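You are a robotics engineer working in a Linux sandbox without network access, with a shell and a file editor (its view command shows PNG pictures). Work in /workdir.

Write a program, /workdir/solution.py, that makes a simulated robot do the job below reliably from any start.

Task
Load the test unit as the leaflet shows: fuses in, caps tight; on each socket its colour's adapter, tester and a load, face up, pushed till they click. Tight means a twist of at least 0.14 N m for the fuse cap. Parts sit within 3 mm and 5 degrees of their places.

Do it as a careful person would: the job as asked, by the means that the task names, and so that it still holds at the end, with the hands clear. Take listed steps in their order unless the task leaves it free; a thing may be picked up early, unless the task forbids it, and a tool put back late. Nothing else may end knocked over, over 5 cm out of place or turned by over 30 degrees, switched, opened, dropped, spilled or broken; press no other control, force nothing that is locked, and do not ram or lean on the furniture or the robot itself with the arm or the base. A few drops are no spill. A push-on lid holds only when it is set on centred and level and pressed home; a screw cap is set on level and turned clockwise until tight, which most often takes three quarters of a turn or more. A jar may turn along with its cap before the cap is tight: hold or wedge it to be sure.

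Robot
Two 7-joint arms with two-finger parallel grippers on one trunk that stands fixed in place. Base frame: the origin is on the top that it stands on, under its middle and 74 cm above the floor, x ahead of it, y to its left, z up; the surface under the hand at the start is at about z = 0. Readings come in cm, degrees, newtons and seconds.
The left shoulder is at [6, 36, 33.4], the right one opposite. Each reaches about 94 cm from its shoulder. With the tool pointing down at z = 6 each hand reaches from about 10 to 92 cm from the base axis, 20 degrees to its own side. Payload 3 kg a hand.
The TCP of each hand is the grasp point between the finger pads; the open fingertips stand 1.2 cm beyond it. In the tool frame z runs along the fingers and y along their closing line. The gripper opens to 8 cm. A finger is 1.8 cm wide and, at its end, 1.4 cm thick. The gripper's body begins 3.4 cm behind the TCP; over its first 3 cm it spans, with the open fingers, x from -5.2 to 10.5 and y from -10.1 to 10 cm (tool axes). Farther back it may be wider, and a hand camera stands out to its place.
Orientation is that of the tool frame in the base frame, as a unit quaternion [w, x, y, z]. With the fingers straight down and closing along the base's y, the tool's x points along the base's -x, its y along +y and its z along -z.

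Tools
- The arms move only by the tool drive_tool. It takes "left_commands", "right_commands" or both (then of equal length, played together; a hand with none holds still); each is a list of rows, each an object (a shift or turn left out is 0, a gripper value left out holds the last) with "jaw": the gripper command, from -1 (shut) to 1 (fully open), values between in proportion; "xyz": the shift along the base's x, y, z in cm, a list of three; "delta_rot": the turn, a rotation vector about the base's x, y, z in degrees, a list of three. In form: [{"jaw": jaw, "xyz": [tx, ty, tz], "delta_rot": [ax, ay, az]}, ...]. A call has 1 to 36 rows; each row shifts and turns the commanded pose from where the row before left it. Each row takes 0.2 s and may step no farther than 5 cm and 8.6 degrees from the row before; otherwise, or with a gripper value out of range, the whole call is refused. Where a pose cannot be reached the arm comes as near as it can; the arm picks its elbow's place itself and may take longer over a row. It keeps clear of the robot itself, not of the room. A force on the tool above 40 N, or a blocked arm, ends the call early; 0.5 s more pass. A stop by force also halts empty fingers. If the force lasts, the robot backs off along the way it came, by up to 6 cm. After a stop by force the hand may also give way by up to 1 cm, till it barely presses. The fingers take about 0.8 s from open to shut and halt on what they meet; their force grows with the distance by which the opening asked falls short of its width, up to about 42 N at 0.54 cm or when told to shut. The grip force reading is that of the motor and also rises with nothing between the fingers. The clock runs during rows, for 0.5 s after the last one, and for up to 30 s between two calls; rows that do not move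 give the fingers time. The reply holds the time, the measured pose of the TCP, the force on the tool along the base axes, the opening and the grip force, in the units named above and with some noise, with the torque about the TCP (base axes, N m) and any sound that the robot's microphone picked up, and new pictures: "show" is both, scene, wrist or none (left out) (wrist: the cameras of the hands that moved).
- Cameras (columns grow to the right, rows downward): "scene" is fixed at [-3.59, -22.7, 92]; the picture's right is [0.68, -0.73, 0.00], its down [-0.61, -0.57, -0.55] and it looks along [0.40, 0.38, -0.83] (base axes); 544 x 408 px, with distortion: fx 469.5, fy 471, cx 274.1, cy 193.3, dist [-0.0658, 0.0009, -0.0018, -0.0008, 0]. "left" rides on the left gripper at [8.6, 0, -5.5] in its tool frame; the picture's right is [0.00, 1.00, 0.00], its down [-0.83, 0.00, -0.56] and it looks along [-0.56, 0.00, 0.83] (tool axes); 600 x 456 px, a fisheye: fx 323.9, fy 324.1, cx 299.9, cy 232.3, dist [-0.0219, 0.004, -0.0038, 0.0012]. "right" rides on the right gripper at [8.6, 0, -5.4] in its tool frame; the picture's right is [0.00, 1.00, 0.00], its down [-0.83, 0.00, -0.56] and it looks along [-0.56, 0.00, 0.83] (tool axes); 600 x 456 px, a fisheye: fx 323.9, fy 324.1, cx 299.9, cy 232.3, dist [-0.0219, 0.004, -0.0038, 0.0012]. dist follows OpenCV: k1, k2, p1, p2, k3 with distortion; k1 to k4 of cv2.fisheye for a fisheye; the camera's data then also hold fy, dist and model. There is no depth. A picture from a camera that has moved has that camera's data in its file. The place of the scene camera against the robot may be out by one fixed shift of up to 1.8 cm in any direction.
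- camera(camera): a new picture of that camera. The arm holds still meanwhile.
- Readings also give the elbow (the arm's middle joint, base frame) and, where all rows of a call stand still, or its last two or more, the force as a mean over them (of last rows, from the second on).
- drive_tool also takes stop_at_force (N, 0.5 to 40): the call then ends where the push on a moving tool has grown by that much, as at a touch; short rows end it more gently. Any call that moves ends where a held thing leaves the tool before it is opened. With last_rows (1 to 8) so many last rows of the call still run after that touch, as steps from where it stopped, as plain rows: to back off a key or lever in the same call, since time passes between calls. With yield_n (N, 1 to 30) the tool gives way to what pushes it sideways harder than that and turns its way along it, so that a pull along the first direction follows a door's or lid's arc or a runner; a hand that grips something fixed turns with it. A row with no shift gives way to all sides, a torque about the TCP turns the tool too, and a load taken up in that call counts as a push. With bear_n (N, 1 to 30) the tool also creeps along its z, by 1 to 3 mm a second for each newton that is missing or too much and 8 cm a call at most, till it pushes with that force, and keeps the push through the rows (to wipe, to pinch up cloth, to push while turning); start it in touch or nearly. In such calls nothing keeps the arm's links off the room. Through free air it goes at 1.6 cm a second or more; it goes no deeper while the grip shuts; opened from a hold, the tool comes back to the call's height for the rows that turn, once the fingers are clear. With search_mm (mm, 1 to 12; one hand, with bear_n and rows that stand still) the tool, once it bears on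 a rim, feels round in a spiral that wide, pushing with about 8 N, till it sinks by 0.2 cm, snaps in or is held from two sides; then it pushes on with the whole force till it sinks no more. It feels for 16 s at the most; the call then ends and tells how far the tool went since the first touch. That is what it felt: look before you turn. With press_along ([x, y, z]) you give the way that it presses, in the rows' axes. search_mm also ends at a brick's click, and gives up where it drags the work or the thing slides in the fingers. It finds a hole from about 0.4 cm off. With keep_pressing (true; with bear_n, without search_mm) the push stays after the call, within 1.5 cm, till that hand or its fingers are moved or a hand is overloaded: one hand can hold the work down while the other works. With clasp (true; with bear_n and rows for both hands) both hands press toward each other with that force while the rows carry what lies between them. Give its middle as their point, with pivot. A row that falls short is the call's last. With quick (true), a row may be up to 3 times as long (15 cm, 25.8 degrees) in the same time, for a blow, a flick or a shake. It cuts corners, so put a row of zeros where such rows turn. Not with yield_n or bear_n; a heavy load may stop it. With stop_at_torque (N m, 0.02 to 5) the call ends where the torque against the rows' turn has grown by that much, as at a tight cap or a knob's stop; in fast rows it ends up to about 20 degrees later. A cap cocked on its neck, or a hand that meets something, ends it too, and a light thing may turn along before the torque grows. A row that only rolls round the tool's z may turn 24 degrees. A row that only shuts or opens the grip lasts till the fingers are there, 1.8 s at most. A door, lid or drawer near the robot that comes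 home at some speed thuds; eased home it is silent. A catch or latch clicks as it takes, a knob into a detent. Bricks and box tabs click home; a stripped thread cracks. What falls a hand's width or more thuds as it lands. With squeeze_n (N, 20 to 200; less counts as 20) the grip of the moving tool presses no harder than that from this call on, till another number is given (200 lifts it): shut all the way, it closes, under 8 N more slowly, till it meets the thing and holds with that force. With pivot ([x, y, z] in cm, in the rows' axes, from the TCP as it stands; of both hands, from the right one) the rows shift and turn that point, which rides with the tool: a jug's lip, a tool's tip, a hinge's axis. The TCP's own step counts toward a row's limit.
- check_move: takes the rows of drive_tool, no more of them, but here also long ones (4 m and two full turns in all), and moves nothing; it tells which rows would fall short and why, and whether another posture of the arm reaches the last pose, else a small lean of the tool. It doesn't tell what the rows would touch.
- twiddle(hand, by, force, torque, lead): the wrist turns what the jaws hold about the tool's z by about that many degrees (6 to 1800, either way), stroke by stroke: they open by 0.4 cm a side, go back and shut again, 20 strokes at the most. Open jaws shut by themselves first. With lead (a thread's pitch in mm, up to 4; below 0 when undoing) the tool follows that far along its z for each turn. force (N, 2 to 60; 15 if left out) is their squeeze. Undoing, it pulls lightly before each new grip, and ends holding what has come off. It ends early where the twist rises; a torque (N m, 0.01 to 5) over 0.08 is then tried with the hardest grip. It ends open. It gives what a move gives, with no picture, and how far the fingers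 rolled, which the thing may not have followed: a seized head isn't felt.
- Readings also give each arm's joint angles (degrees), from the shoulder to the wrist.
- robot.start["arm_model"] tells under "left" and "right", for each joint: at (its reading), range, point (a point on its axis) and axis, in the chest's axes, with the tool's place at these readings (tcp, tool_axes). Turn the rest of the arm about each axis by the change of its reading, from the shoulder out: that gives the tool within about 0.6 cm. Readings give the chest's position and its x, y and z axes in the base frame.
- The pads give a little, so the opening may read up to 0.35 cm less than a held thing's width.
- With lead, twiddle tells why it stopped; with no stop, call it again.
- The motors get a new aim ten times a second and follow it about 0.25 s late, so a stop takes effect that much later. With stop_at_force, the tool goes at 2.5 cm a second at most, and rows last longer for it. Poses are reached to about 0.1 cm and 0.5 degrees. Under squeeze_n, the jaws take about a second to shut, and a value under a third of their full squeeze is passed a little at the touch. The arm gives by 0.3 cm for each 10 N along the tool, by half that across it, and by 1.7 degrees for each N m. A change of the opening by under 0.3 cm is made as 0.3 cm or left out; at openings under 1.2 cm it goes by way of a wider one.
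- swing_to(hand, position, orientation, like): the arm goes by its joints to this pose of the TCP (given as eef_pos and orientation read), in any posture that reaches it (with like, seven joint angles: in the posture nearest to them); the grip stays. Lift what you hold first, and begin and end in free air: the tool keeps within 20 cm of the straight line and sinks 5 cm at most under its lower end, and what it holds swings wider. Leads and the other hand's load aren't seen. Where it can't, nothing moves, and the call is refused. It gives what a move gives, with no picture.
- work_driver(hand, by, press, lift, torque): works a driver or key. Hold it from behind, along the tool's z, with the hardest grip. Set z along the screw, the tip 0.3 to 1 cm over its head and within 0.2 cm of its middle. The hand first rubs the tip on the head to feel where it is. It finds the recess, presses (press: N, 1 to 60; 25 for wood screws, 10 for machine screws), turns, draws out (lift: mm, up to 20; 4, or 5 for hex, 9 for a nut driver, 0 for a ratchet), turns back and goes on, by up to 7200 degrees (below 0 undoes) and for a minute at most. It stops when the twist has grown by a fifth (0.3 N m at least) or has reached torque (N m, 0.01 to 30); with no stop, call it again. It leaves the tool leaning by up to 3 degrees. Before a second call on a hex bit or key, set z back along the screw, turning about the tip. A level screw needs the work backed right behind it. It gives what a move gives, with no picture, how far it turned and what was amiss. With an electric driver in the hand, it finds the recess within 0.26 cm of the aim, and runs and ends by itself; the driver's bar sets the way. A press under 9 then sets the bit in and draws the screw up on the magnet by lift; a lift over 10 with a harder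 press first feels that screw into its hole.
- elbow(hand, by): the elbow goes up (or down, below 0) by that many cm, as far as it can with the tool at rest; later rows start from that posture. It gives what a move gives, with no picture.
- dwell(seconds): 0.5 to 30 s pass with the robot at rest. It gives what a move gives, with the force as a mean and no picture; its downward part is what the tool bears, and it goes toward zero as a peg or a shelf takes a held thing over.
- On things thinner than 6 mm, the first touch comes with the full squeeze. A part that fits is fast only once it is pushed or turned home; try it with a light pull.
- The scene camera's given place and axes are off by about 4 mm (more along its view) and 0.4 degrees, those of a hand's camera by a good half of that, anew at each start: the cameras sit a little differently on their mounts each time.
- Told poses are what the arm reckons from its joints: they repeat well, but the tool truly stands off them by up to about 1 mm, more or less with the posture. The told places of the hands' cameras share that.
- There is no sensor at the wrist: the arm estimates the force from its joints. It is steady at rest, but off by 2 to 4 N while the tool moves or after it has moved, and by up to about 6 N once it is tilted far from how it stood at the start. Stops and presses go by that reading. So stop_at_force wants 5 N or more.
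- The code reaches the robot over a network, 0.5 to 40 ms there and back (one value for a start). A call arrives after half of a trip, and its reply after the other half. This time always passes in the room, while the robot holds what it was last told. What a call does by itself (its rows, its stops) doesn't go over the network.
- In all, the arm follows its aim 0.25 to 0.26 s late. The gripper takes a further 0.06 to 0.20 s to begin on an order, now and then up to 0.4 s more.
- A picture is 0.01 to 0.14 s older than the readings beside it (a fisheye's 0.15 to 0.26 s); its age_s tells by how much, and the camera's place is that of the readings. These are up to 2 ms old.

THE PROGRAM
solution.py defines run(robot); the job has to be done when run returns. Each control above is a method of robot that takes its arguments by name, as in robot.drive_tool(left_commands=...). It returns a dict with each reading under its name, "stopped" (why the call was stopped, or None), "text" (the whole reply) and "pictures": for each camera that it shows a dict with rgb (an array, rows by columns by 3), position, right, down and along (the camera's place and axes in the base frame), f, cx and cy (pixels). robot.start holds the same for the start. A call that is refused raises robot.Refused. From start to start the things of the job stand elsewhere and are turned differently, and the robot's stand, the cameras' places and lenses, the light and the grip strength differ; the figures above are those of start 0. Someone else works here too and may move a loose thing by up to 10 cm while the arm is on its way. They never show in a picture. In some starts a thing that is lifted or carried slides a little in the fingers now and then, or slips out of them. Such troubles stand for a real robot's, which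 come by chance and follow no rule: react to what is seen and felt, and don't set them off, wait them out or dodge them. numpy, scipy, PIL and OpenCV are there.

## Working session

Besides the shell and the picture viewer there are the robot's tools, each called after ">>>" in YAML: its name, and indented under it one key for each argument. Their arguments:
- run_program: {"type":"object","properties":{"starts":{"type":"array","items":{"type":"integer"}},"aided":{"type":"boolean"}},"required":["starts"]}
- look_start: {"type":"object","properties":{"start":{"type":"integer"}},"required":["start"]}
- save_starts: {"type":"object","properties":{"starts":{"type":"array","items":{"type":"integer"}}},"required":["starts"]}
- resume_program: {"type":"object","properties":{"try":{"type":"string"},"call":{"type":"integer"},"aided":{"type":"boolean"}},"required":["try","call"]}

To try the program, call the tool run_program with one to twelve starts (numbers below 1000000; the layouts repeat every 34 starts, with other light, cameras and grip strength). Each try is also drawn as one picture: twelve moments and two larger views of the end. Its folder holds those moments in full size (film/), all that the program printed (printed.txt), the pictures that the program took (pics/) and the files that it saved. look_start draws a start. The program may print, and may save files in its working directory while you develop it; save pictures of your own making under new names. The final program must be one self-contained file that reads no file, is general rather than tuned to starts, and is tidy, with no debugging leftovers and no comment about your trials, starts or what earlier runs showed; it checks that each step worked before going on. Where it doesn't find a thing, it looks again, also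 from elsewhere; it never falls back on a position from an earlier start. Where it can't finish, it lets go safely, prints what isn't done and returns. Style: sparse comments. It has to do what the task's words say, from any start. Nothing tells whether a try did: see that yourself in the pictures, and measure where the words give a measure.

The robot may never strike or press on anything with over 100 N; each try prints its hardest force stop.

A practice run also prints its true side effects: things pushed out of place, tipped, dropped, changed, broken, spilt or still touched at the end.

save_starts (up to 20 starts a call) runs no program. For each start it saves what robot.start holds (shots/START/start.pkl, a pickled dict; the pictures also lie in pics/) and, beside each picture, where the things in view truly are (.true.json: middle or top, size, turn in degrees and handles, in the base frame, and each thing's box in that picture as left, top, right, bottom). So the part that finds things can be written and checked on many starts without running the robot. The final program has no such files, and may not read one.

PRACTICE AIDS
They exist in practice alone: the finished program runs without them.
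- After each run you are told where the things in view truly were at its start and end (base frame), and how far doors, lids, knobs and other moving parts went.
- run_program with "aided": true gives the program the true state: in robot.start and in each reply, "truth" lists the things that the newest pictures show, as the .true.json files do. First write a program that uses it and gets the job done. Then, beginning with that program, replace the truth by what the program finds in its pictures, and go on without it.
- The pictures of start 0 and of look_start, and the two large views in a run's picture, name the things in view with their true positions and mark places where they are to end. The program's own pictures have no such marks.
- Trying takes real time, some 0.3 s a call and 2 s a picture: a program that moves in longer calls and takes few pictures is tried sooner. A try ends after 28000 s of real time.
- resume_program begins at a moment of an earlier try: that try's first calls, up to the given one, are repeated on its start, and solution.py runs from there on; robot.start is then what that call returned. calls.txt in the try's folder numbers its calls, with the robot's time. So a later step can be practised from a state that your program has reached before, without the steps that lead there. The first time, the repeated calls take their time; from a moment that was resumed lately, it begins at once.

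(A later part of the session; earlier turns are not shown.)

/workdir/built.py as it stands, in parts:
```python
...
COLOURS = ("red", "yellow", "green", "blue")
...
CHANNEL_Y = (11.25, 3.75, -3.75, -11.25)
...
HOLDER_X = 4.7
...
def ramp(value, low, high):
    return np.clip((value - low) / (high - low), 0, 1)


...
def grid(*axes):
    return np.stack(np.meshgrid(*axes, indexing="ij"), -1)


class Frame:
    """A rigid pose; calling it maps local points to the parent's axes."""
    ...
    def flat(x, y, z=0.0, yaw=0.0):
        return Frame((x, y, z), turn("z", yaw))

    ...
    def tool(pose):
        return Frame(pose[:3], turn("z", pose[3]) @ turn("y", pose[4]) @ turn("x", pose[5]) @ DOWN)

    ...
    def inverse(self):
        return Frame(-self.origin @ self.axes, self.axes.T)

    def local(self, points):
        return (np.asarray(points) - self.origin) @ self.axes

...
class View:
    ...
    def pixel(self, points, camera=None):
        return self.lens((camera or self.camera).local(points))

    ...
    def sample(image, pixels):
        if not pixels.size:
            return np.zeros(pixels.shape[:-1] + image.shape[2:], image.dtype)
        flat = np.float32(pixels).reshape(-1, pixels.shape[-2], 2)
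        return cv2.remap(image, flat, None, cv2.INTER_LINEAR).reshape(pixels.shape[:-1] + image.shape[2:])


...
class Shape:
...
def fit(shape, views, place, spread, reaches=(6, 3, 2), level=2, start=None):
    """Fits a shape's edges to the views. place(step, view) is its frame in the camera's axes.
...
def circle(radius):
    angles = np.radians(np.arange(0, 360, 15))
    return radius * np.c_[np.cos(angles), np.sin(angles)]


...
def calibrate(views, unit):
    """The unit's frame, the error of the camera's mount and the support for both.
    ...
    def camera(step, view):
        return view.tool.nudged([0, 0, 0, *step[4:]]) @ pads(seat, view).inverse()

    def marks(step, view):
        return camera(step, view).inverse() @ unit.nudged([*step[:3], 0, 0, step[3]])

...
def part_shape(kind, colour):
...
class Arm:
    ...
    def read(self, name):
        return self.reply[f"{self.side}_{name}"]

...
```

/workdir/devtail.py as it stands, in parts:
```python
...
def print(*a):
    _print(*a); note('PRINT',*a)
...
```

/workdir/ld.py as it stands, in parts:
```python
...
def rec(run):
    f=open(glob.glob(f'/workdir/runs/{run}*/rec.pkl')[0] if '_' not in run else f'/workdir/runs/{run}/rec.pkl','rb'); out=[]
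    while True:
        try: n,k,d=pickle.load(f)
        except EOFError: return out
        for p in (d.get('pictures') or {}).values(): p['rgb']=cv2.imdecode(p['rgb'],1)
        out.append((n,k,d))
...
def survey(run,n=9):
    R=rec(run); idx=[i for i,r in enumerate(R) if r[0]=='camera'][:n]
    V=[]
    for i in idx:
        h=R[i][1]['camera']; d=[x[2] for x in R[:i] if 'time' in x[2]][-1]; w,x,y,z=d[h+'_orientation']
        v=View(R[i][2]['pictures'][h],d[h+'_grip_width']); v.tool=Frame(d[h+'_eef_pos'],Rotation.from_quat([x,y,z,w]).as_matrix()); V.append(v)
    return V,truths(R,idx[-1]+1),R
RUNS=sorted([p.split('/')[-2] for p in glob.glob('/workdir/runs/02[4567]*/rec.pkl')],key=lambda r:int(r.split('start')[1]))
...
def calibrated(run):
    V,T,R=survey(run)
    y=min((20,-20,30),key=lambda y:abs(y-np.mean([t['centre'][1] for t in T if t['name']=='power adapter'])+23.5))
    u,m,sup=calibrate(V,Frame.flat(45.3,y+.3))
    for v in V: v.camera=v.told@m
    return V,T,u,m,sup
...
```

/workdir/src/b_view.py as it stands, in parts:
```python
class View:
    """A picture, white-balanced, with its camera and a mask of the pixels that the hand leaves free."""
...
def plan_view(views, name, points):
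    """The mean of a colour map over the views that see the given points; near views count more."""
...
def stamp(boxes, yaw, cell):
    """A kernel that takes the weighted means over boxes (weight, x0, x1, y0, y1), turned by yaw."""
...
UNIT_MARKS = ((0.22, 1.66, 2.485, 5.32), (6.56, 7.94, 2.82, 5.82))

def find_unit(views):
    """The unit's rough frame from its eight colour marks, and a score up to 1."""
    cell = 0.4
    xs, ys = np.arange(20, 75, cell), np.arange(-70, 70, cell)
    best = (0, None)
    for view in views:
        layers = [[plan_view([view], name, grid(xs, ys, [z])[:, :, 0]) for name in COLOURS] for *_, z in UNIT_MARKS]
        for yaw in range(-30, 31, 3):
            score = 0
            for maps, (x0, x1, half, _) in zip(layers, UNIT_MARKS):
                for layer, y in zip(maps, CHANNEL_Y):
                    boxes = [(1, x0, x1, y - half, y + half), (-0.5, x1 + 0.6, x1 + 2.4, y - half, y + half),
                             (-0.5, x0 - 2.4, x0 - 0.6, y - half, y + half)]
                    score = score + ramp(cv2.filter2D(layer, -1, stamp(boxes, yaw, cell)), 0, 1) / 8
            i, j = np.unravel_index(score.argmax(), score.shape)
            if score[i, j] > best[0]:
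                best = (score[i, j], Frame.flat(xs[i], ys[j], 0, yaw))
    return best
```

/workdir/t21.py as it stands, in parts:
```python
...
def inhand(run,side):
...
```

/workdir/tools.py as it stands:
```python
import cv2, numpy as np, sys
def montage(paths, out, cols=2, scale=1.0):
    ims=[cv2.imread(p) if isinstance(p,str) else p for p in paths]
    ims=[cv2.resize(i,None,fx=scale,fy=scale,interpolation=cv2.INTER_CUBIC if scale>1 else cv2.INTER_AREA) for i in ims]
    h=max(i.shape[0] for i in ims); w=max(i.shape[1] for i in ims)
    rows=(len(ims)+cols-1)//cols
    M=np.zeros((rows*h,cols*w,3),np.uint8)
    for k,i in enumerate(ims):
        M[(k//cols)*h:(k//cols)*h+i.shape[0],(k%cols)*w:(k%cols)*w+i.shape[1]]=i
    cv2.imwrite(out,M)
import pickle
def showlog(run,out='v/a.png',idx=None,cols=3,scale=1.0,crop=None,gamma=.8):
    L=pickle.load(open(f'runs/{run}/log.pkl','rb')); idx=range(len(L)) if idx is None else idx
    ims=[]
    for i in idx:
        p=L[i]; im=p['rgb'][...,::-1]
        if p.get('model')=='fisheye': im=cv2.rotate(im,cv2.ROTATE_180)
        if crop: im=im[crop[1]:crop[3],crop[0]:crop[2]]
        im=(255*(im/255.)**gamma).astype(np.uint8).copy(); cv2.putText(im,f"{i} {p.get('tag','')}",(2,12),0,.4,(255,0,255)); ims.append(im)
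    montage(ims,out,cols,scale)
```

View /workdir/v/a.png

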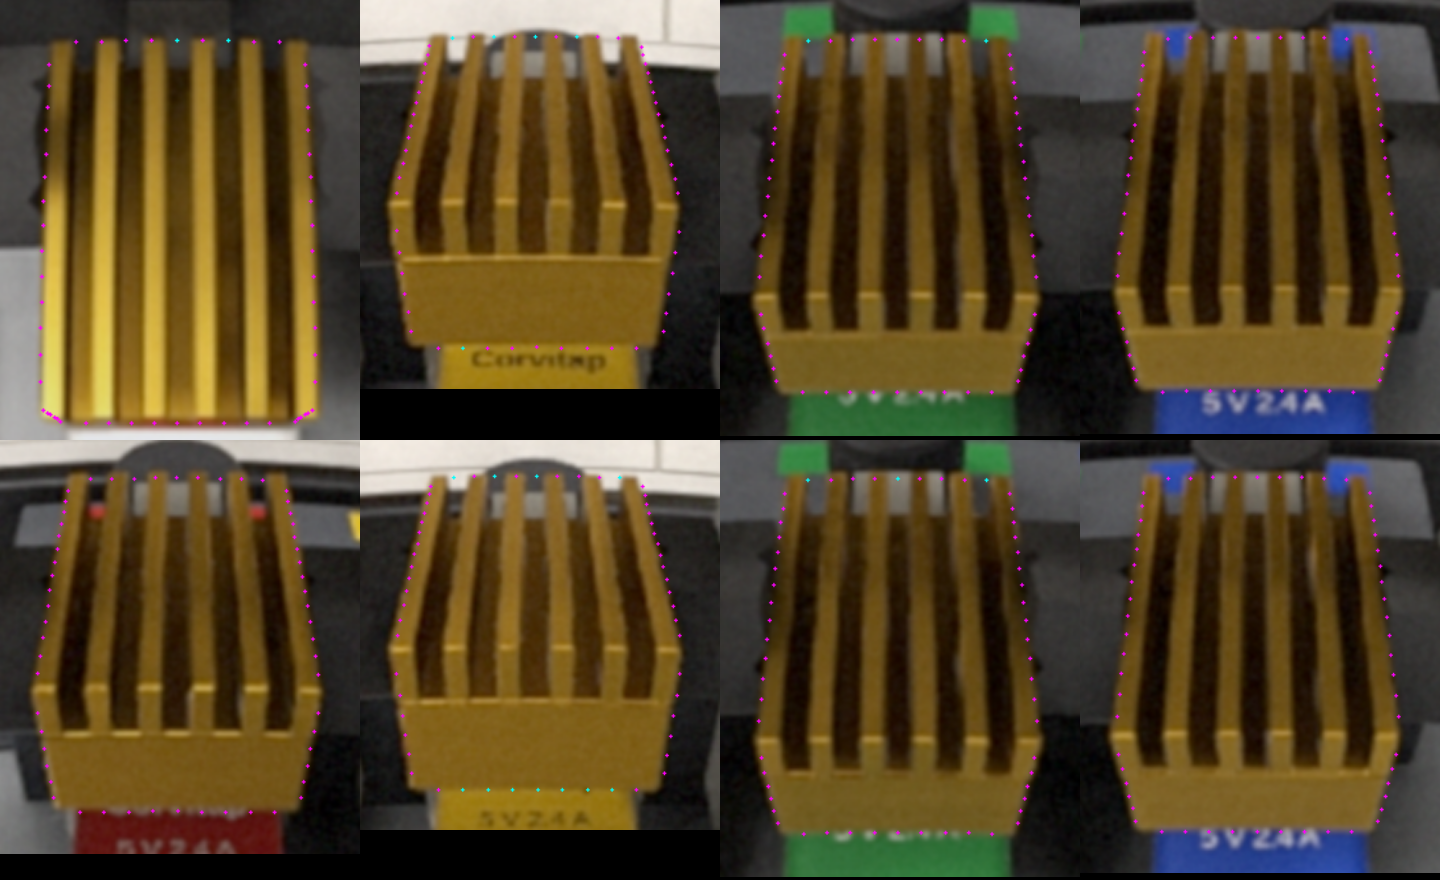

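```bash
cd /workdir; cat > t23.py <<'E'
from ld import *
A=pickle.load(open('det/inhand.pkl','rb')); res=collections.defaultdict(list)
for run,i,kind,col,v,hold in A:
    v.rgb=np.float32(v.rgb); tool=v.camera.inverse()@v.tool; sh=part_shape(kind,col)
    s1,u1=fit(sh,[v],lambda s,_:tool@Frame.tool(hold+(0,0,s[0],0,0,0)).inverse(),(0.2,),(20,12,7,4,3),1)
    s2,u2=fit(sh,[v],lambda s,_:tool@Frame.tool(hold+(0,0,s[0],0,s[1],0)).inverse(),(0.2,3),(20,12,7,4,3),1)
    res[kind].append('%s/%d p%d %.2f|%.2f,%.1f'%(run[9:],i,hold[4],s1[0],*s2))
for k in res: print(k,'; '.join(res[k]))
E
python3 t23.py
```

```text
fuse 0/30 p0 0.23|0.40,2.4; 0/51 p0 0.13|0.17,1.8; 0/70 p0 0.02|-0.02,-1.6; 0/89 p0 0.45|0.37,-1.9; 11/30 p0 0.01|-0.00,-4.7; 11/49 p0 0.01|0.00,-3.7; 11/68 p0 -0.01|-0.03,-4.7; 11/89 p25 -0.23|-0.24,1.2; 1/35 p8 0.01|0.00,-0.3; 1/54 p0 -0.01|-0.05,-1.2; 1/74 p0 0.02|-0.17,-5.2; 1/94 p25 -0.13|-0.11,-4.3; 2/32 p0 -0.00|0.00,0.3; 2/51 p0 -0.02|-0.02,0.3; 2/70 p0 -0.03|-0.03,-0.1; 2/89 p0 -0.00|-0.00,0.2; 3/31 p0 -0.01|-0.02,-4.8; 3/50 p0 0.36|0.33,-1.0; 3/69 p0 0.01|-0.05,-7.3; 3/103 p0 0.02|0.00,-5.7
cap 0/108 p0 0.03|0.01,-1.4; 0/127 p0 -0.04|-0.03,0.3; 0/149 p-15 -0.04|-0.04,1.2; 0/185 p0 -0.06|-0.07,-0.4; 11/108 p0 -0.05|-0.04,0.5; 11/126 p0 -0.08|-0.07,0.2; 11/147 p8 -0.05|-0.05,-0.2; 11/166 p25 0.12|0.09,-0.9; 1/115 p0 -0.03|-0.03,0.2; 1/134 p0 -0.11|-0.10,0.5; 1/154 p25 0.07|0.07,-0.2; 1/174 p-15 0.04|0.04,0.1; 2/108 p8 -0.04|-0.01,1.7; 2/127 p0 -0.01|-0.01,-0.1; 2/147 p0 -0.03|-0.03,0.3; 2/167 p-15 -0.01|0.00,0.3; 3/123 p0 0.00|-0.01,-0.8; 3/141 p0 -0.03|-0.03,0.3; 3/161 p0 -0.01|-0.02,-0.6; 3/179 p0 -0.03|-0.03,0.3
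adapter 0/204 p0 0.07|0.07,-0.4; 0/239 p0 -0.02|-0.03,-0.2; 0/274 p0 0.06|0.07,0.2; 0/308 p0 0.03|0.04,0.3; 11/184 p0 0.04|0.05,0.4; 11/203 p0 0.08|0.08,0.1; 11/223 p0 0.06|0.06,0.4; 11/281 p0 0.04|0.04,0.2; 1/194 p0 -0.05|-0.05,-0.7; 1/231 p0 0.00|0.01,-0.2; 1/305 p0 0.02|0.03,0.2; 1/325 p0 -0.02|-0.02,-0.3; 2/186 p0 -0.04|-0.04,0.1; 2/205 p0 0.05|0.06,0.5; 2/224 p0 0.09|0.09,0.6; 2/273 p0 0.04|0.04,0.3; 3/199 p0 0.01|0.01,0.3; 3/233 p0 0.01|0.01,-0.1; 3/267 p15 0.01|0.01,-0.1; 3/300 p0 0.02|0.02,0.1
tester 0/328 p0 0.21|0.24,-4.2; 0/358 p8 0.04|0.03,-0.8; 0/391 p0 -0.01|-0.01,-0.5; 0/440 p0 0.04|0.04,-0.1; 11/301 p8 0.03|0.03,0.1; 11/343 p25 0.05|0.06,0.2; 11/371 p25 -0.02|-0.01,0.3; 11/390 p8 0.02|0.03,0.8; 1/344 p8 0.06|0.05,-1.0; 1/364 p0 0.02|0.02,-0.3; 1/383 p0 0.06|0.06,-0.1; 1/402 p-15 0.06|0.06,0.1; 2/293 p8 0.05|0.06,1.0; 2/313 p8 -0.04|-0.03,0.5; 2/360 p35 -0.02|-0.10,-1.8; 2/406 p25 -0.01|-0.01,0.2; 3/319 p0 0.03|0.03,0.4; 3/349 p15 0.09|0.09,-0.1; 3/377 p25 0.03|0.04,0.2; 3/424 p0 0.02|0.03,0.4; 3/443 p8 0.02|0.02,-0.2
load 0/469 p15 0.01|0.02,0.9; 0/501 p15 0.04|0.07,1.1; 0/529 p0 -0.01|-0.01,1.2; 0/562 p0 -0.06|-0.06,0.4; 11/409 p35 -0.01|-0.02,-0.7; 11/441 p0 -0.03|0.07,2.9; 11/475 p15 -0.02|0.01,1.8; 11/507 p15 -0.07|-0.06,0.5; 11/540 p8 -0.07|-0.06,1.2; 11/574 p0 -0.02|-0.02,0.3; 11/606 p15 -0.06|-0.04,1.0; 11/638 p15 -0.07|-0.03,2.1; 1/422 p15 0.04|0.02,-0.8; 1/450 p15 0.01|0.04,1.1; 1/485 p0 0.06|0.07,1.0; 1/518 p0 0.00|0.00,0.3; 2/425 p0 -0.02|-0.01,0.2; 2/460 p0 -0.02|0.00,1.0; 2/479 p35 -0.04|-0.03,0.2; 2/512 p15 -0.02|0.01,1.3; 2/545 p0 0.04|0.05,0.9; 2/587 p15 -0.07|-0.03,2.4; 3/463 p0 0.17|0.18,1.2; 3/492 p0 -0.01|-0.01,0.2; 3/511 p15 0.01|0.04,1.1; 3/555 p15 -0.10|-0.05,1.7; 3/587 p15 0.02|0.02,0.3
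```

```bash
cd /workdir; python3 - <<'E'
s=open('src/b_view.py').read()
a=s.index('def find_unit')
s=s[:a]+'''def find_unit(views):
    """A score up to 1 and the unit's rough frame, from its eight colour marks."""
    cell, best = 0.4, (0, None)
    xs, ys = np.arange(20, 75, cell), np.arange(-70, 70, cell)
    layers = [[plan_view(views, name, grid(xs, ys, [z])[:, :, 0]) for name in COLOURS] for *_, z in UNIT_MARKS]
    for yaw in range(-30, 31, 3):
        score = 0
        for maps, (x0, x1, half, _) in zip(layers, UNIT_MARKS):
            for layer, y in zip(maps, CHANNEL_Y):
                boxes = [(1, x0, x1, y - half, y + half), (-0.5, x1 + 0.6, x1 + 2.4, y - half, y + half),
                         (-0.5, x0 - 2.4, x0 - 0.6, y - half, y + half)]
                score = score + ramp(cv2.filter2D(layer, -1, stamp(boxes, yaw, cell)), 0, 1) / 8
        i, j = np.unravel_index(score.argmax(), score.shape)
        if score[i, j] > best[0]:
            best = (score[i, j], Frame.flat(xs[i], ys[j], 0, yaw))
    return best


'''
open('src/b_view.py','w').write(s)
E
cat > t24.py <<'E'
from ld import *
for run in RUNS+['029_start5']:
    V,T,R=survey(run); st=R[0][2]['pictures']
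    ss=[find_unit([View(st[c])]) for c in ('scene','left','right')]
    sc,u=find_unit(V); f,m,sup=calibrate(V,u)
    print(run[4:],' '.join('%.2f'%s[0] for s in ss),ss[0][1].origin[:2],'| %.2f'%sc,u.origin[:2],round(u.yaw),f.origin[:2],'%.2f %.2f'%(f.yaw,sup))
E
python3 t24.py
```

```text
start0 0.73 0.76 0.74 [46.8 19.2] | 0.73 [44.8 20.4] 0 [44.95 20.04] 0.12 0.68
start1 0.74 0.82 0.76 [46.  20.8] | 0.78 [45.2 20. ] 0 [45.07 19.88] -0.04 0.69
start2 0.74 0.49 0.78 [ 46.  -20.4] | 0.69 [ 44.8 -20. ] 0 [ 45.11 -19.93] -0.02 0.66
start3 0.76 0.76 0.82 [45.2 19.6] | 0.72 [45.2 19.6] 0 [45.13 19.89] -0.04 0.72
start4 0.70 0.13 0.73 [ 46.  -19.6] | 0.73 [ 45.2 -19.6] 0 [ 45.11 -19.73] -0.10 0.60
start5 0.73 0.73 0.72 [45.2 18.4] | 0.73 [44.8 20.4] 0 [44.97 20.29] -0.05 0.59
start6 0.75 0.79 0.73 [46.  20.4] | 0.76 [44.8 20. ] 0 [44.91 19.97] 0.03 0.70
start7 0.72 0.46 0.75 [ 46.8 -21.6] | 0.80 [ 45.2 -20. ] 0 [ 45.11 -20.17] -0.13 0.57
start8 0.73 0.78 0.75 [46.4 20.4] | 0.82 [44.8 20. ] 0 [44.85 19.88] 0.15 0.69
start9 0.71 0.62 0.75 [ 45.6 -21.6] | 0.77 [ 44.8 -20.4] 0 [ 45.   -20.11] 0.02 0.59
start10 0.74 0.77 0.80 [44.8 19.6] | 0.77 [45.2 20. ] 0 [45.14 20.15] 0.05 0.73
start11 0.75 0.20 0.73 [ 46.  -20.4] | 0.80 [ 45.2 -20. ] 0 [ 45.2  -20.02] -0.02 0.53
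start12 0.74 0.63 0.80 [ 44.8 -19.2] | 0.76 [ 45.2 -20. ] 0 [ 44.88 -19.94] 0.08 0.62
start13 0.72 0.78 0.73 [44.4 20. ] | 0.73 [45.6 20. ] 0 [45.24 20.13] 0.12 0.63
start14 0.70 0.58 0.73 [ 44.  -19.6] | 0.72 [ 44.8 -20. ] 0 [ 45.05 -20.05] 0.07 0.64
start15 0.71 0.13 0.75 [ 46.4 -20.8] | 0.79 [ 45.2 -20. ] 0 [ 45.11 -20.06] -0.09 0.74
start16 0.73 0.39 0.81 [ 46.4 -21.6] | 0.79 [ 45.2 -20. ] 0 [ 45.02 -20.11] -0.05 0.68
start17 0.72 0.46 0.74 [ 45.6 -19.6] | 0.76 [ 44.8 -20. ] 0 [ 45.05 -19.85] 0.09 0.68
start18 0.75 0.77 0.77 [46. 30.] | 0.77 [45.2 30.4] 0 [45.05 30.18] 0.19 0.70
start19 0.71 0.77 0.80 [46. 22.] | 0.73 [44.8 20. ] 0 [44.92 20.02] 0.07 0.59
start20 0.71 0.77 0.76 [46.4 18.8] | 0.79 [44.8 20. ] 0 [44.94 20.04] 0.08 0.65
start21 0.73 0.76 0.60 [46.  32.4] | 0.74 [45.2 30. ] 0 [44.97 29.81] 0.06 0.58
start22 0.71 0.41 0.75 [ 46.8 -16.4] | 0.74 [ 44.8 -19.6] 0 [ 44.9  -19.77] 0.11 0.61
start23 0.73 0.77 0.76 [44.8 19.6] | 0.65 [44.8 20.4] 0 [45.1  20.17] -0.08 0.56
start24 0.73 0.24 0.74 [ 46.4 -18.4] | 0.78 [ 45.2 -20. ] 0 [ 45.08 -19.99] -0.05 0.68
start25 0.77 0.78 0.74 [45.6 20.4] | 0.79 [44.8 20. ] 0 [44.88 20.09] 0.05 0.62
start26 0.76 0.81 0.83 [45.6 20.4] | 0.71 [44.8 19.6] 0 [45.06 19.84] -0.04 0.63
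start27 0.72 0.51 0.75 [ 46.  -16.4] | 0.66 [ 45.2 -19.6] 0 [ 45.06 -19.92] 0.14 0.66
start28 0.77 0.81 0.73 [45.6 21.2] | 0.76 [44.8 20. ] 0 [45.03 19.82] -0.15 0.65
start29 0.74 0.52 0.69 [ 45.6 -20.8] | 0.70 [ 45.2 -20. ] 0 [ 45.07 -20.14] -0.05 0.64
start30 0.71 0.26 0.75 [ 46.  -19.6] | 0.75 [ 45.2 -20. ] 0 [ 45.16 -19.98] 0.12 0.64
start31 0.61 0.74 0.79 [44.8 20. ] | 0.74 [45.2 20. ] 0 [45.13 20.03] 0.02 0.75
start32 0.57 0.78 0.71 [45.2 20. ] | 0.78 [45.2 20. ] 0 [45.13 19.84] -0.04 0.59
start33 0.74 0.32 0.78 [ 45.2 -18.8] | 0.75 [ 44.8 -20. ] 0 [ 44.89 -19.93] 0.03 0.63
start5 0.73 0.73 0.72 [45.2 18.4] | 0.73 [44.8 20.4] 0 [45.02 20.31] 0.14 0.68
```

```bash
cd /workdir; cat > t25.py <<'E'
from ld import *
ims=[]
for run,side,ids in (('029_start1','left',(43,63,103)),('029_start11','right',(39,58)),('029_start5','left',(49,)),('029_start3','left',(39,58))):
    R=rec(run); V,T,u,m,sup=calibrated(run)
    for i in ids:
        while R[i][0]!='camera': i+=1
        v=View(R[i][2]['pictures'][side],8,m); ims.append(cv2.rotate(np.uint8(np.clip(v.rgb*1.3,0,255))[20:330,130:470,::-1].copy(),cv2.ROTATE_180))
montage(ims,'v/a.png',4,1)
E
python3 t25.py
```

```text
(no output)
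```

View /workdir/v/a.png

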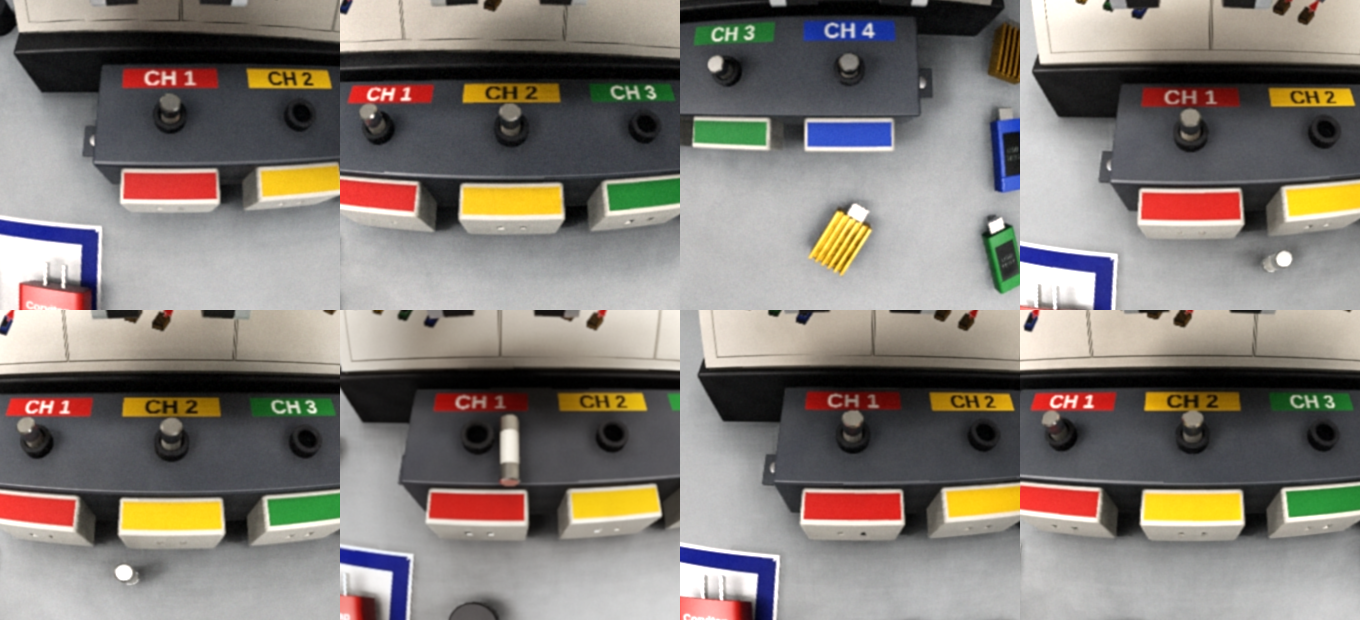

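```bash
cd /workdir; cat > t26.py <<'E'
from ld import *
import re
for run,side in (('029_start1','left'),('029_start11','right'),('029_start0','left'),('029_start3','left'),('029_start2','right')):
    R=rec(run); V,T,u,m,sup=calibrated(run); L=open(f'runs/{run}/log.txt').read().split('\n'); ids=[int(l.split()[0]) for l in L if ' seen ' in l][:3]
    out=[]
    for i in ids:
        v=View(R[i][2]['pictures'][side],8,m); o=[]
        for y in CHANNEL_Y:
            P=u((HOLDER_X,y,0))+np.r_[np.insert(circle(.25),2,8,1)]
            if abs(u.local(v.camera.origin)[1]-y)<9: o.append('%d'%np.median(v.sample(v.rgb,v.pixel(P)).mean(1)))
        P=u((HOLDER_X,u.local(v.camera.origin)[1],0))+np.insert(circle(1.8),2,5.85,1)
        out.append(' '.join(o)+' (%d)'%np.median(v.sample(v.rgb,v.pixel(P)).mean(1)))
    print(run,out)
E
python3 t26.py
```

```text
029_start1 ['81 42 (53)', '110 92 41 (51)', '118 98 46 (54)']
029_start11 ['108 49 (64)', '122 100 47 (58)', '133 98 52 (57)']
029_start0 ['114 48 (48)', '115 120 51 (53)', '127 124 59 (59)']
029_start3 ['95 40 (50)', '113 102 44 (56)', '126 101 50 (57)']
029_start2 ['98 43 (59)', '121 98 46 (57)', '123 92 51 (52)']
```

```bash
cd /workdir && ls src && wc -l src/*.py && cat src/a_head.py src/b_view.py
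```

```text
a_head.py
b_view.py
c_shape.py
d_parts.py
e_room.py
m_arm.py
n_plan.py
p_job.py
   92 src/a_head.py
  134 src/b_view.py
  156 src/c_shape.py
  158 src/d_parts.py
  108 src/e_room.py
  121 src/m_arm.py
  158 src/n_plan.py
  355 src/p_job.py
 1282 total
"""Loads the adapter test unit: fuses, caps, adapters, testers and loads, in that order.

Lengths are in cm and angles in degrees. A tool pose is (x, y, z, yaw, pitch, bank). With all angles
0 the fingers point down and close along y; pitch leans the wrist away from the hand's camera, bank to the side.
"""
import collections
import functools
import itertools
import math

import cv2
import numpy as np
from scipy import ndimage
from scipy.spatial.transform import Rotation, Slerp

COLOURS = ("red", "yellow", "green", "blue")
HUES = {"red": (357, 14), "yellow": (48, 13), "green": (135, 35), "blue": (222, 20), "gold": (41, 12)}
DOWN = np.diag([-1.0, 1.0, -1.0])
CAMERA_IN_TOOL = np.array([8.6, 0.0, -5.45])
WRIST = 21.0

# The unit's frame lies on the table, under the middle of the row of socket faces; x points into it.
CHANNEL_Y = (11.25, 3.75, -3.75, -11.25)
PORT_Z = 3.18
HOLDER_X = 4.7
HOLDER_Z = 6.48


class Failed(Exception):
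    pass


def turn(axis, degrees):
    c, s = math.cos(math.radians(degrees)), math.sin(math.radians(degrees))
    return np.array({"x": [[1, 0, 0], [0, c, -s], [0, s, c]], "y": [[c, 0, s], [0, 1, 0], [-s, 0, c]],
                     "z": [[c, -s, 0], [s, c, 0], [0, 0, 1]]}[axis])


def wrap(degrees, period=360):
    return (degrees + period / 2) % period - period / 2


def ramp(value, low, high):
    return np.clip((value - low) / (high - low), 0, 1)


def unit_vector(v):
    return v / (np.linalg.norm(v, axis=-1, keepdims=True) + 1e-12)


def grid(*axes):
    return np.stack(np.meshgrid(*axes, indexing="ij"), -1)


class Frame:
    """A rigid pose; calling it maps local points to the parent's axes."""

    def __init__(self, origin=(0, 0, 0), axes=np.eye(3)):
        self.origin, self.axes = np.array(origin, float), np.array(axes, float)

    @staticmethod
    def flat(x, y, z=0.0, yaw=0.0):
        return Frame((x, y, z), turn("z", yaw))

    @staticmethod
    def tool(pose):
        return Frame(pose[:3], turn("z", pose[3]) @ turn("y", pose[4]) @ turn("x", pose[5]) @ DOWN)

    def __call__(self, points):
        return np.asarray(points) @ self.axes.T + self.origin

    def __matmul__(self, other):
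        return Frame(self(other.origin), self.axes @ other.axes)

    def inverse(self):
        return Frame(-self.origin @ self.axes, self.axes.T)

    def local(self, points):
        return (np.asarray(points) - self.origin) @ self.axes

    def nudged(self, step):
        return self @ Frame(step[:3], Rotation.from_rotvec(step[3:6], degrees=True).as_matrix())

    @property
    def yaw(self):
        return np.degrees(np.arctan2(self.axes[1, 0], self.axes[0, 0]))

    @property
    def tilt(self):
        return np.degrees(np.arccos(np.clip(self.axes[2, 2], -1, 1)))


class View:
    """A picture, white-balanced, with its camera and a mask of the pixels that the hand leaves free."""

    def __init__(self, picture, opening=8.0, mount=Frame()):
        self.told = Frame(picture["position"], np.transpose([picture[k] for k in ("right", "down", "along")]))
        self.camera = self.told @ mount
        self.focal = np.array([picture["f"], picture["fy"]])
        self.centre = np.array([picture["cx"], picture["cy"]])
        self.dist = picture["dist"]
        self.fisheye = picture["model"] == "fisheye"
        rgb = picture["rgb"].astype(np.float32)
        self.free = self.hand_mask(rgb.shape[:2], opening)
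        table = self.pixel(grid(np.arange(8, 62), np.arange(-70, 70), [0])[:, :, 0])
        table = self.sample(rgb, table)[self.sees(table)]
        table = table[(np.ptp(table, axis=1) < 0.3 * table.max(1)) & (table.min(1) > 40)]
        if len(table) > 50:
            rgb *= 140 / np.median(table.mean(1)) / np.median(table / table.mean(1, keepdims=True), 0)
        self.rgb = cv2.GaussianBlur(rgb, (0, 0), 0.6)
        self.maps = {}

    def pixel(self, points, camera=None):
        return self.lens((camera or self.camera).local(points))

    def lens(self, points):
        k, xy, depth = self.dist, points[..., :2], points[..., 2]
        radius = np.sqrt(xy[..., 0] ** 2 + xy[..., 1] ** 2) + 1e-9
        if self.fisheye:
            a = np.arctan2(radius, depth)
            scale = a * (1 + a * a * (k[0] + a * a * (k[1] + a * a * (k[2] + a * a * k[3])))) / radius
        else:
            a = np.minimum(radius / np.maximum(depth, 1e-3), 1.5)
            scale = a * (1 + a * a * (k[0] + a * a * k[1])) / radius
        return xy * scale[..., None] * self.focal + self.centre

    def hand_mask(self, shape, opening):
        """2 where the hand leaves the view free, 1 at the fingers and 0 elsewhere."""
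        free = np.full(shape, 2, np.uint8)
        if self.fisheye:
            camera = Frame(CAMERA_IN_TOOL, turn("y", -34.25) @ turn("z", 90))
            for low, high in hand_boxes(opening)[:4]:
                box = grid(*[np.linspace(a - 0.1, b + 0.1, 7) for a, b in zip(low, high)]).reshape(-1, 3)
                cv2.fillConvexPoly(free, cv2.convexHull(self.pixel(box, camera).astype(np.int32)), 1)
            edge = self.pixel(np.linspace((1.5, -14, -3.3), (1.5, 14, -3.3), 30), camera)
            cv2.fillPoly(free, [np.vstack([edge, [[900, 900], [-300, 900]]]).astype(np.int32)], 0)
            rows, columns = np.indices(shape)
            free[np.hypot(columns - self.centre[0], rows - self.centre[1]) > 335] = 0
        free[[0, 1, -2, -1]] = free[:, [0, 1, -2, -1]] = 0
        return free

    def sees(self, pixels, level=2):
        return self.sample(self.free, pixels) >= level

    def colour(self, name):
        """How much each pixel has the named colour, from 0 to 255."""
        if not self.maps:
            hue, saturation, value = cv2.split(cv2.cvtColor(self.rgb, cv2.COLOR_RGB2HSV))
            saturation *= value / (value + 8)
            maps = {key: ramp(saturation, 0.3, 0.5) * ramp(abs(wrap(hue - middle)), 1.5 * width, width)
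                    for key, (middle, width) in HUES.items()}
            maps["dark"] = ramp(value, 120, 45) * ramp(saturation, 0.5, 0.35)
            grey = cv2.GaussianBlur(self.rgb.mean(2), (0, 0), 1)
            around = np.min([cv2.dilate(grey, cv2.circle(np.zeros((2 * r + 1,) * 2, np.uint8), (r, r), r, 1))
                             for r in (7, 10, 13)], 0)
            maps["glint"] = ramp(grey / (around + 1), 1.0, 1.15) * ramp(saturation, 0.3, 0.2) * ramp(grey, 80, 120)
            around = np.float32(cv2.medianBlur(np.uint8(grey.clip(0, 255)), 27))
            maps["plain"] = ramp(value, 40, 60) * ramp(saturation, 0.35, 0.22)
            maps["speck"] = ramp(abs(grey - around) / (around + 20), 0.03, 0.15) * maps["plain"]
            maps["bare"] = ramp(saturation, 0.2, 0.12) * ramp(abs(value - 130), 60, 45) * (1 - maps["speck"])
            self.maps = {key: np.uint8(255 * image) for key, image in maps.items()}
        return self.maps[name]

    @staticmethod
    def sample(image, pixels):
        if not pixels.size:
            return np.zeros(pixels.shape[:-1] + image.shape[2:], image.dtype)
        flat = np.float32(pixels).reshape(-1, pixels.shape[-2], 2)
        return cv2.remap(image, flat, None, cv2.INTER_LINEAR).reshape(pixels.shape[:-1] + image.shape[2:])


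def hand_boxes(opening):
    """The hand as boxes (low and high corner) in tool axes: fingers, body, block and camera."""
    half, boxes = opening / 2, []
    for side in (-1, 1):
        for inner, outer, back, front, x in ((0, 1.4, -1.0, 1.2, 0.9), (0.8, 2.6, -3.4, -1.0, 1.1)):
            ys = sorted((side * (half + inner), side * (half + outer)))
            boxes.append(((-x, ys[0], back), (x, ys[1], front)))
    return boxes + [((-1.6, -10.1, -5.4), (1.6, 10.1, -3.4)), ((-2.6, -10.1, -10.4), (2.6, 10.1, -5.4)),
                    ((-5.2, -1.5, -9.0), (-2.6, 1.5, -4.8)), ((7.0, -1.5, -8.2), (11.0, 1.5, -4.1)),
                    ((2.6, -1.5, -9.4), (7.0, 1.5, -6.6))]


def plan_view(views, name, points):
    """The mean of a colour map over the views that see the given points; near views count more."""
    total, weights = 0, 1e-3
    for view in views:
        pixels = view.pixel(points)
        weight = np.float32(view.sees(pixels) * (900 / ((points - view.camera.origin) ** 2).sum(-1)) ** 1.5)
        total, weights = total + view.sample(view.colour(name), pixels) * weight, weights + weight
    return total / (255 * weights)


def stamp(boxes, yaw, cell):
    """A kernel that takes the weighted means over boxes (weight, x0, x1, y0, y1), turned by yaw."""
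    n = int(max(np.hypot(max(-x0, x1), max(-y0, y1)) for _, x0, x1, y0, y1 in boxes) / cell) + 1
    x, y = np.moveaxis(grid(*[np.arange(-n, n + 1) * cell] * 2) @ turn("z", yaw)[:2, :2], -1, 0)
    kernel = np.zeros(x.shape, np.float32)
    for weight, x0, x1, y0, y1 in boxes:
        inside = ramp(np.minimum.reduce([x - x0, x1 - x, y - y0, y1 - y]), -cell / 2, cell / 2)
        kernel += weight * inside / inside.sum()
    return kernel


# The colour patch on each socket and the label behind each holder: x from, x to, half width, height.
UNIT_MARKS = ((0.22, 1.66, 2.485, 5.32), (6.56, 7.94, 2.82, 5.82))


def find_unit(views):
    """A score up to 1 and the unit's rough frame, from its eight colour marks."""
    cell, best = 0.4, (0, None)
    xs, ys = np.arange(20, 75, cell), np.arange(-70, 70, cell)
    layers = [[plan_view(views, name, grid(xs, ys, [z])[:, :, 0]) for name in COLOURS] for *_, z in UNIT_MARKS]
    for yaw in range(-30, 31, 3):
        score = 0
        for maps, (x0, x1, half, _) in zip(layers, UNIT_MARKS):
            for layer, y in zip(maps, CHANNEL_Y):
                boxes = [(1, x0, x1, y - half, y + half), (-0.5, x1 + 0.6, x1 + 2.4, y - half, y + half),
                         (-0.5, x0 - 2.4, x0 - 0.6, y - half, y + half)]
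                score = score + ramp(cv2.filter2D(layer, -1, stamp(boxes, yaw, cell)), 0, 1) / 8
        i, j = np.unravel_index(score.argmax(), score.shape)
        if score[i, j] > best[0]:
            best = (score[i, j], Frame.flat(xs[i], ys[j], 0, yaw))
    return best
```

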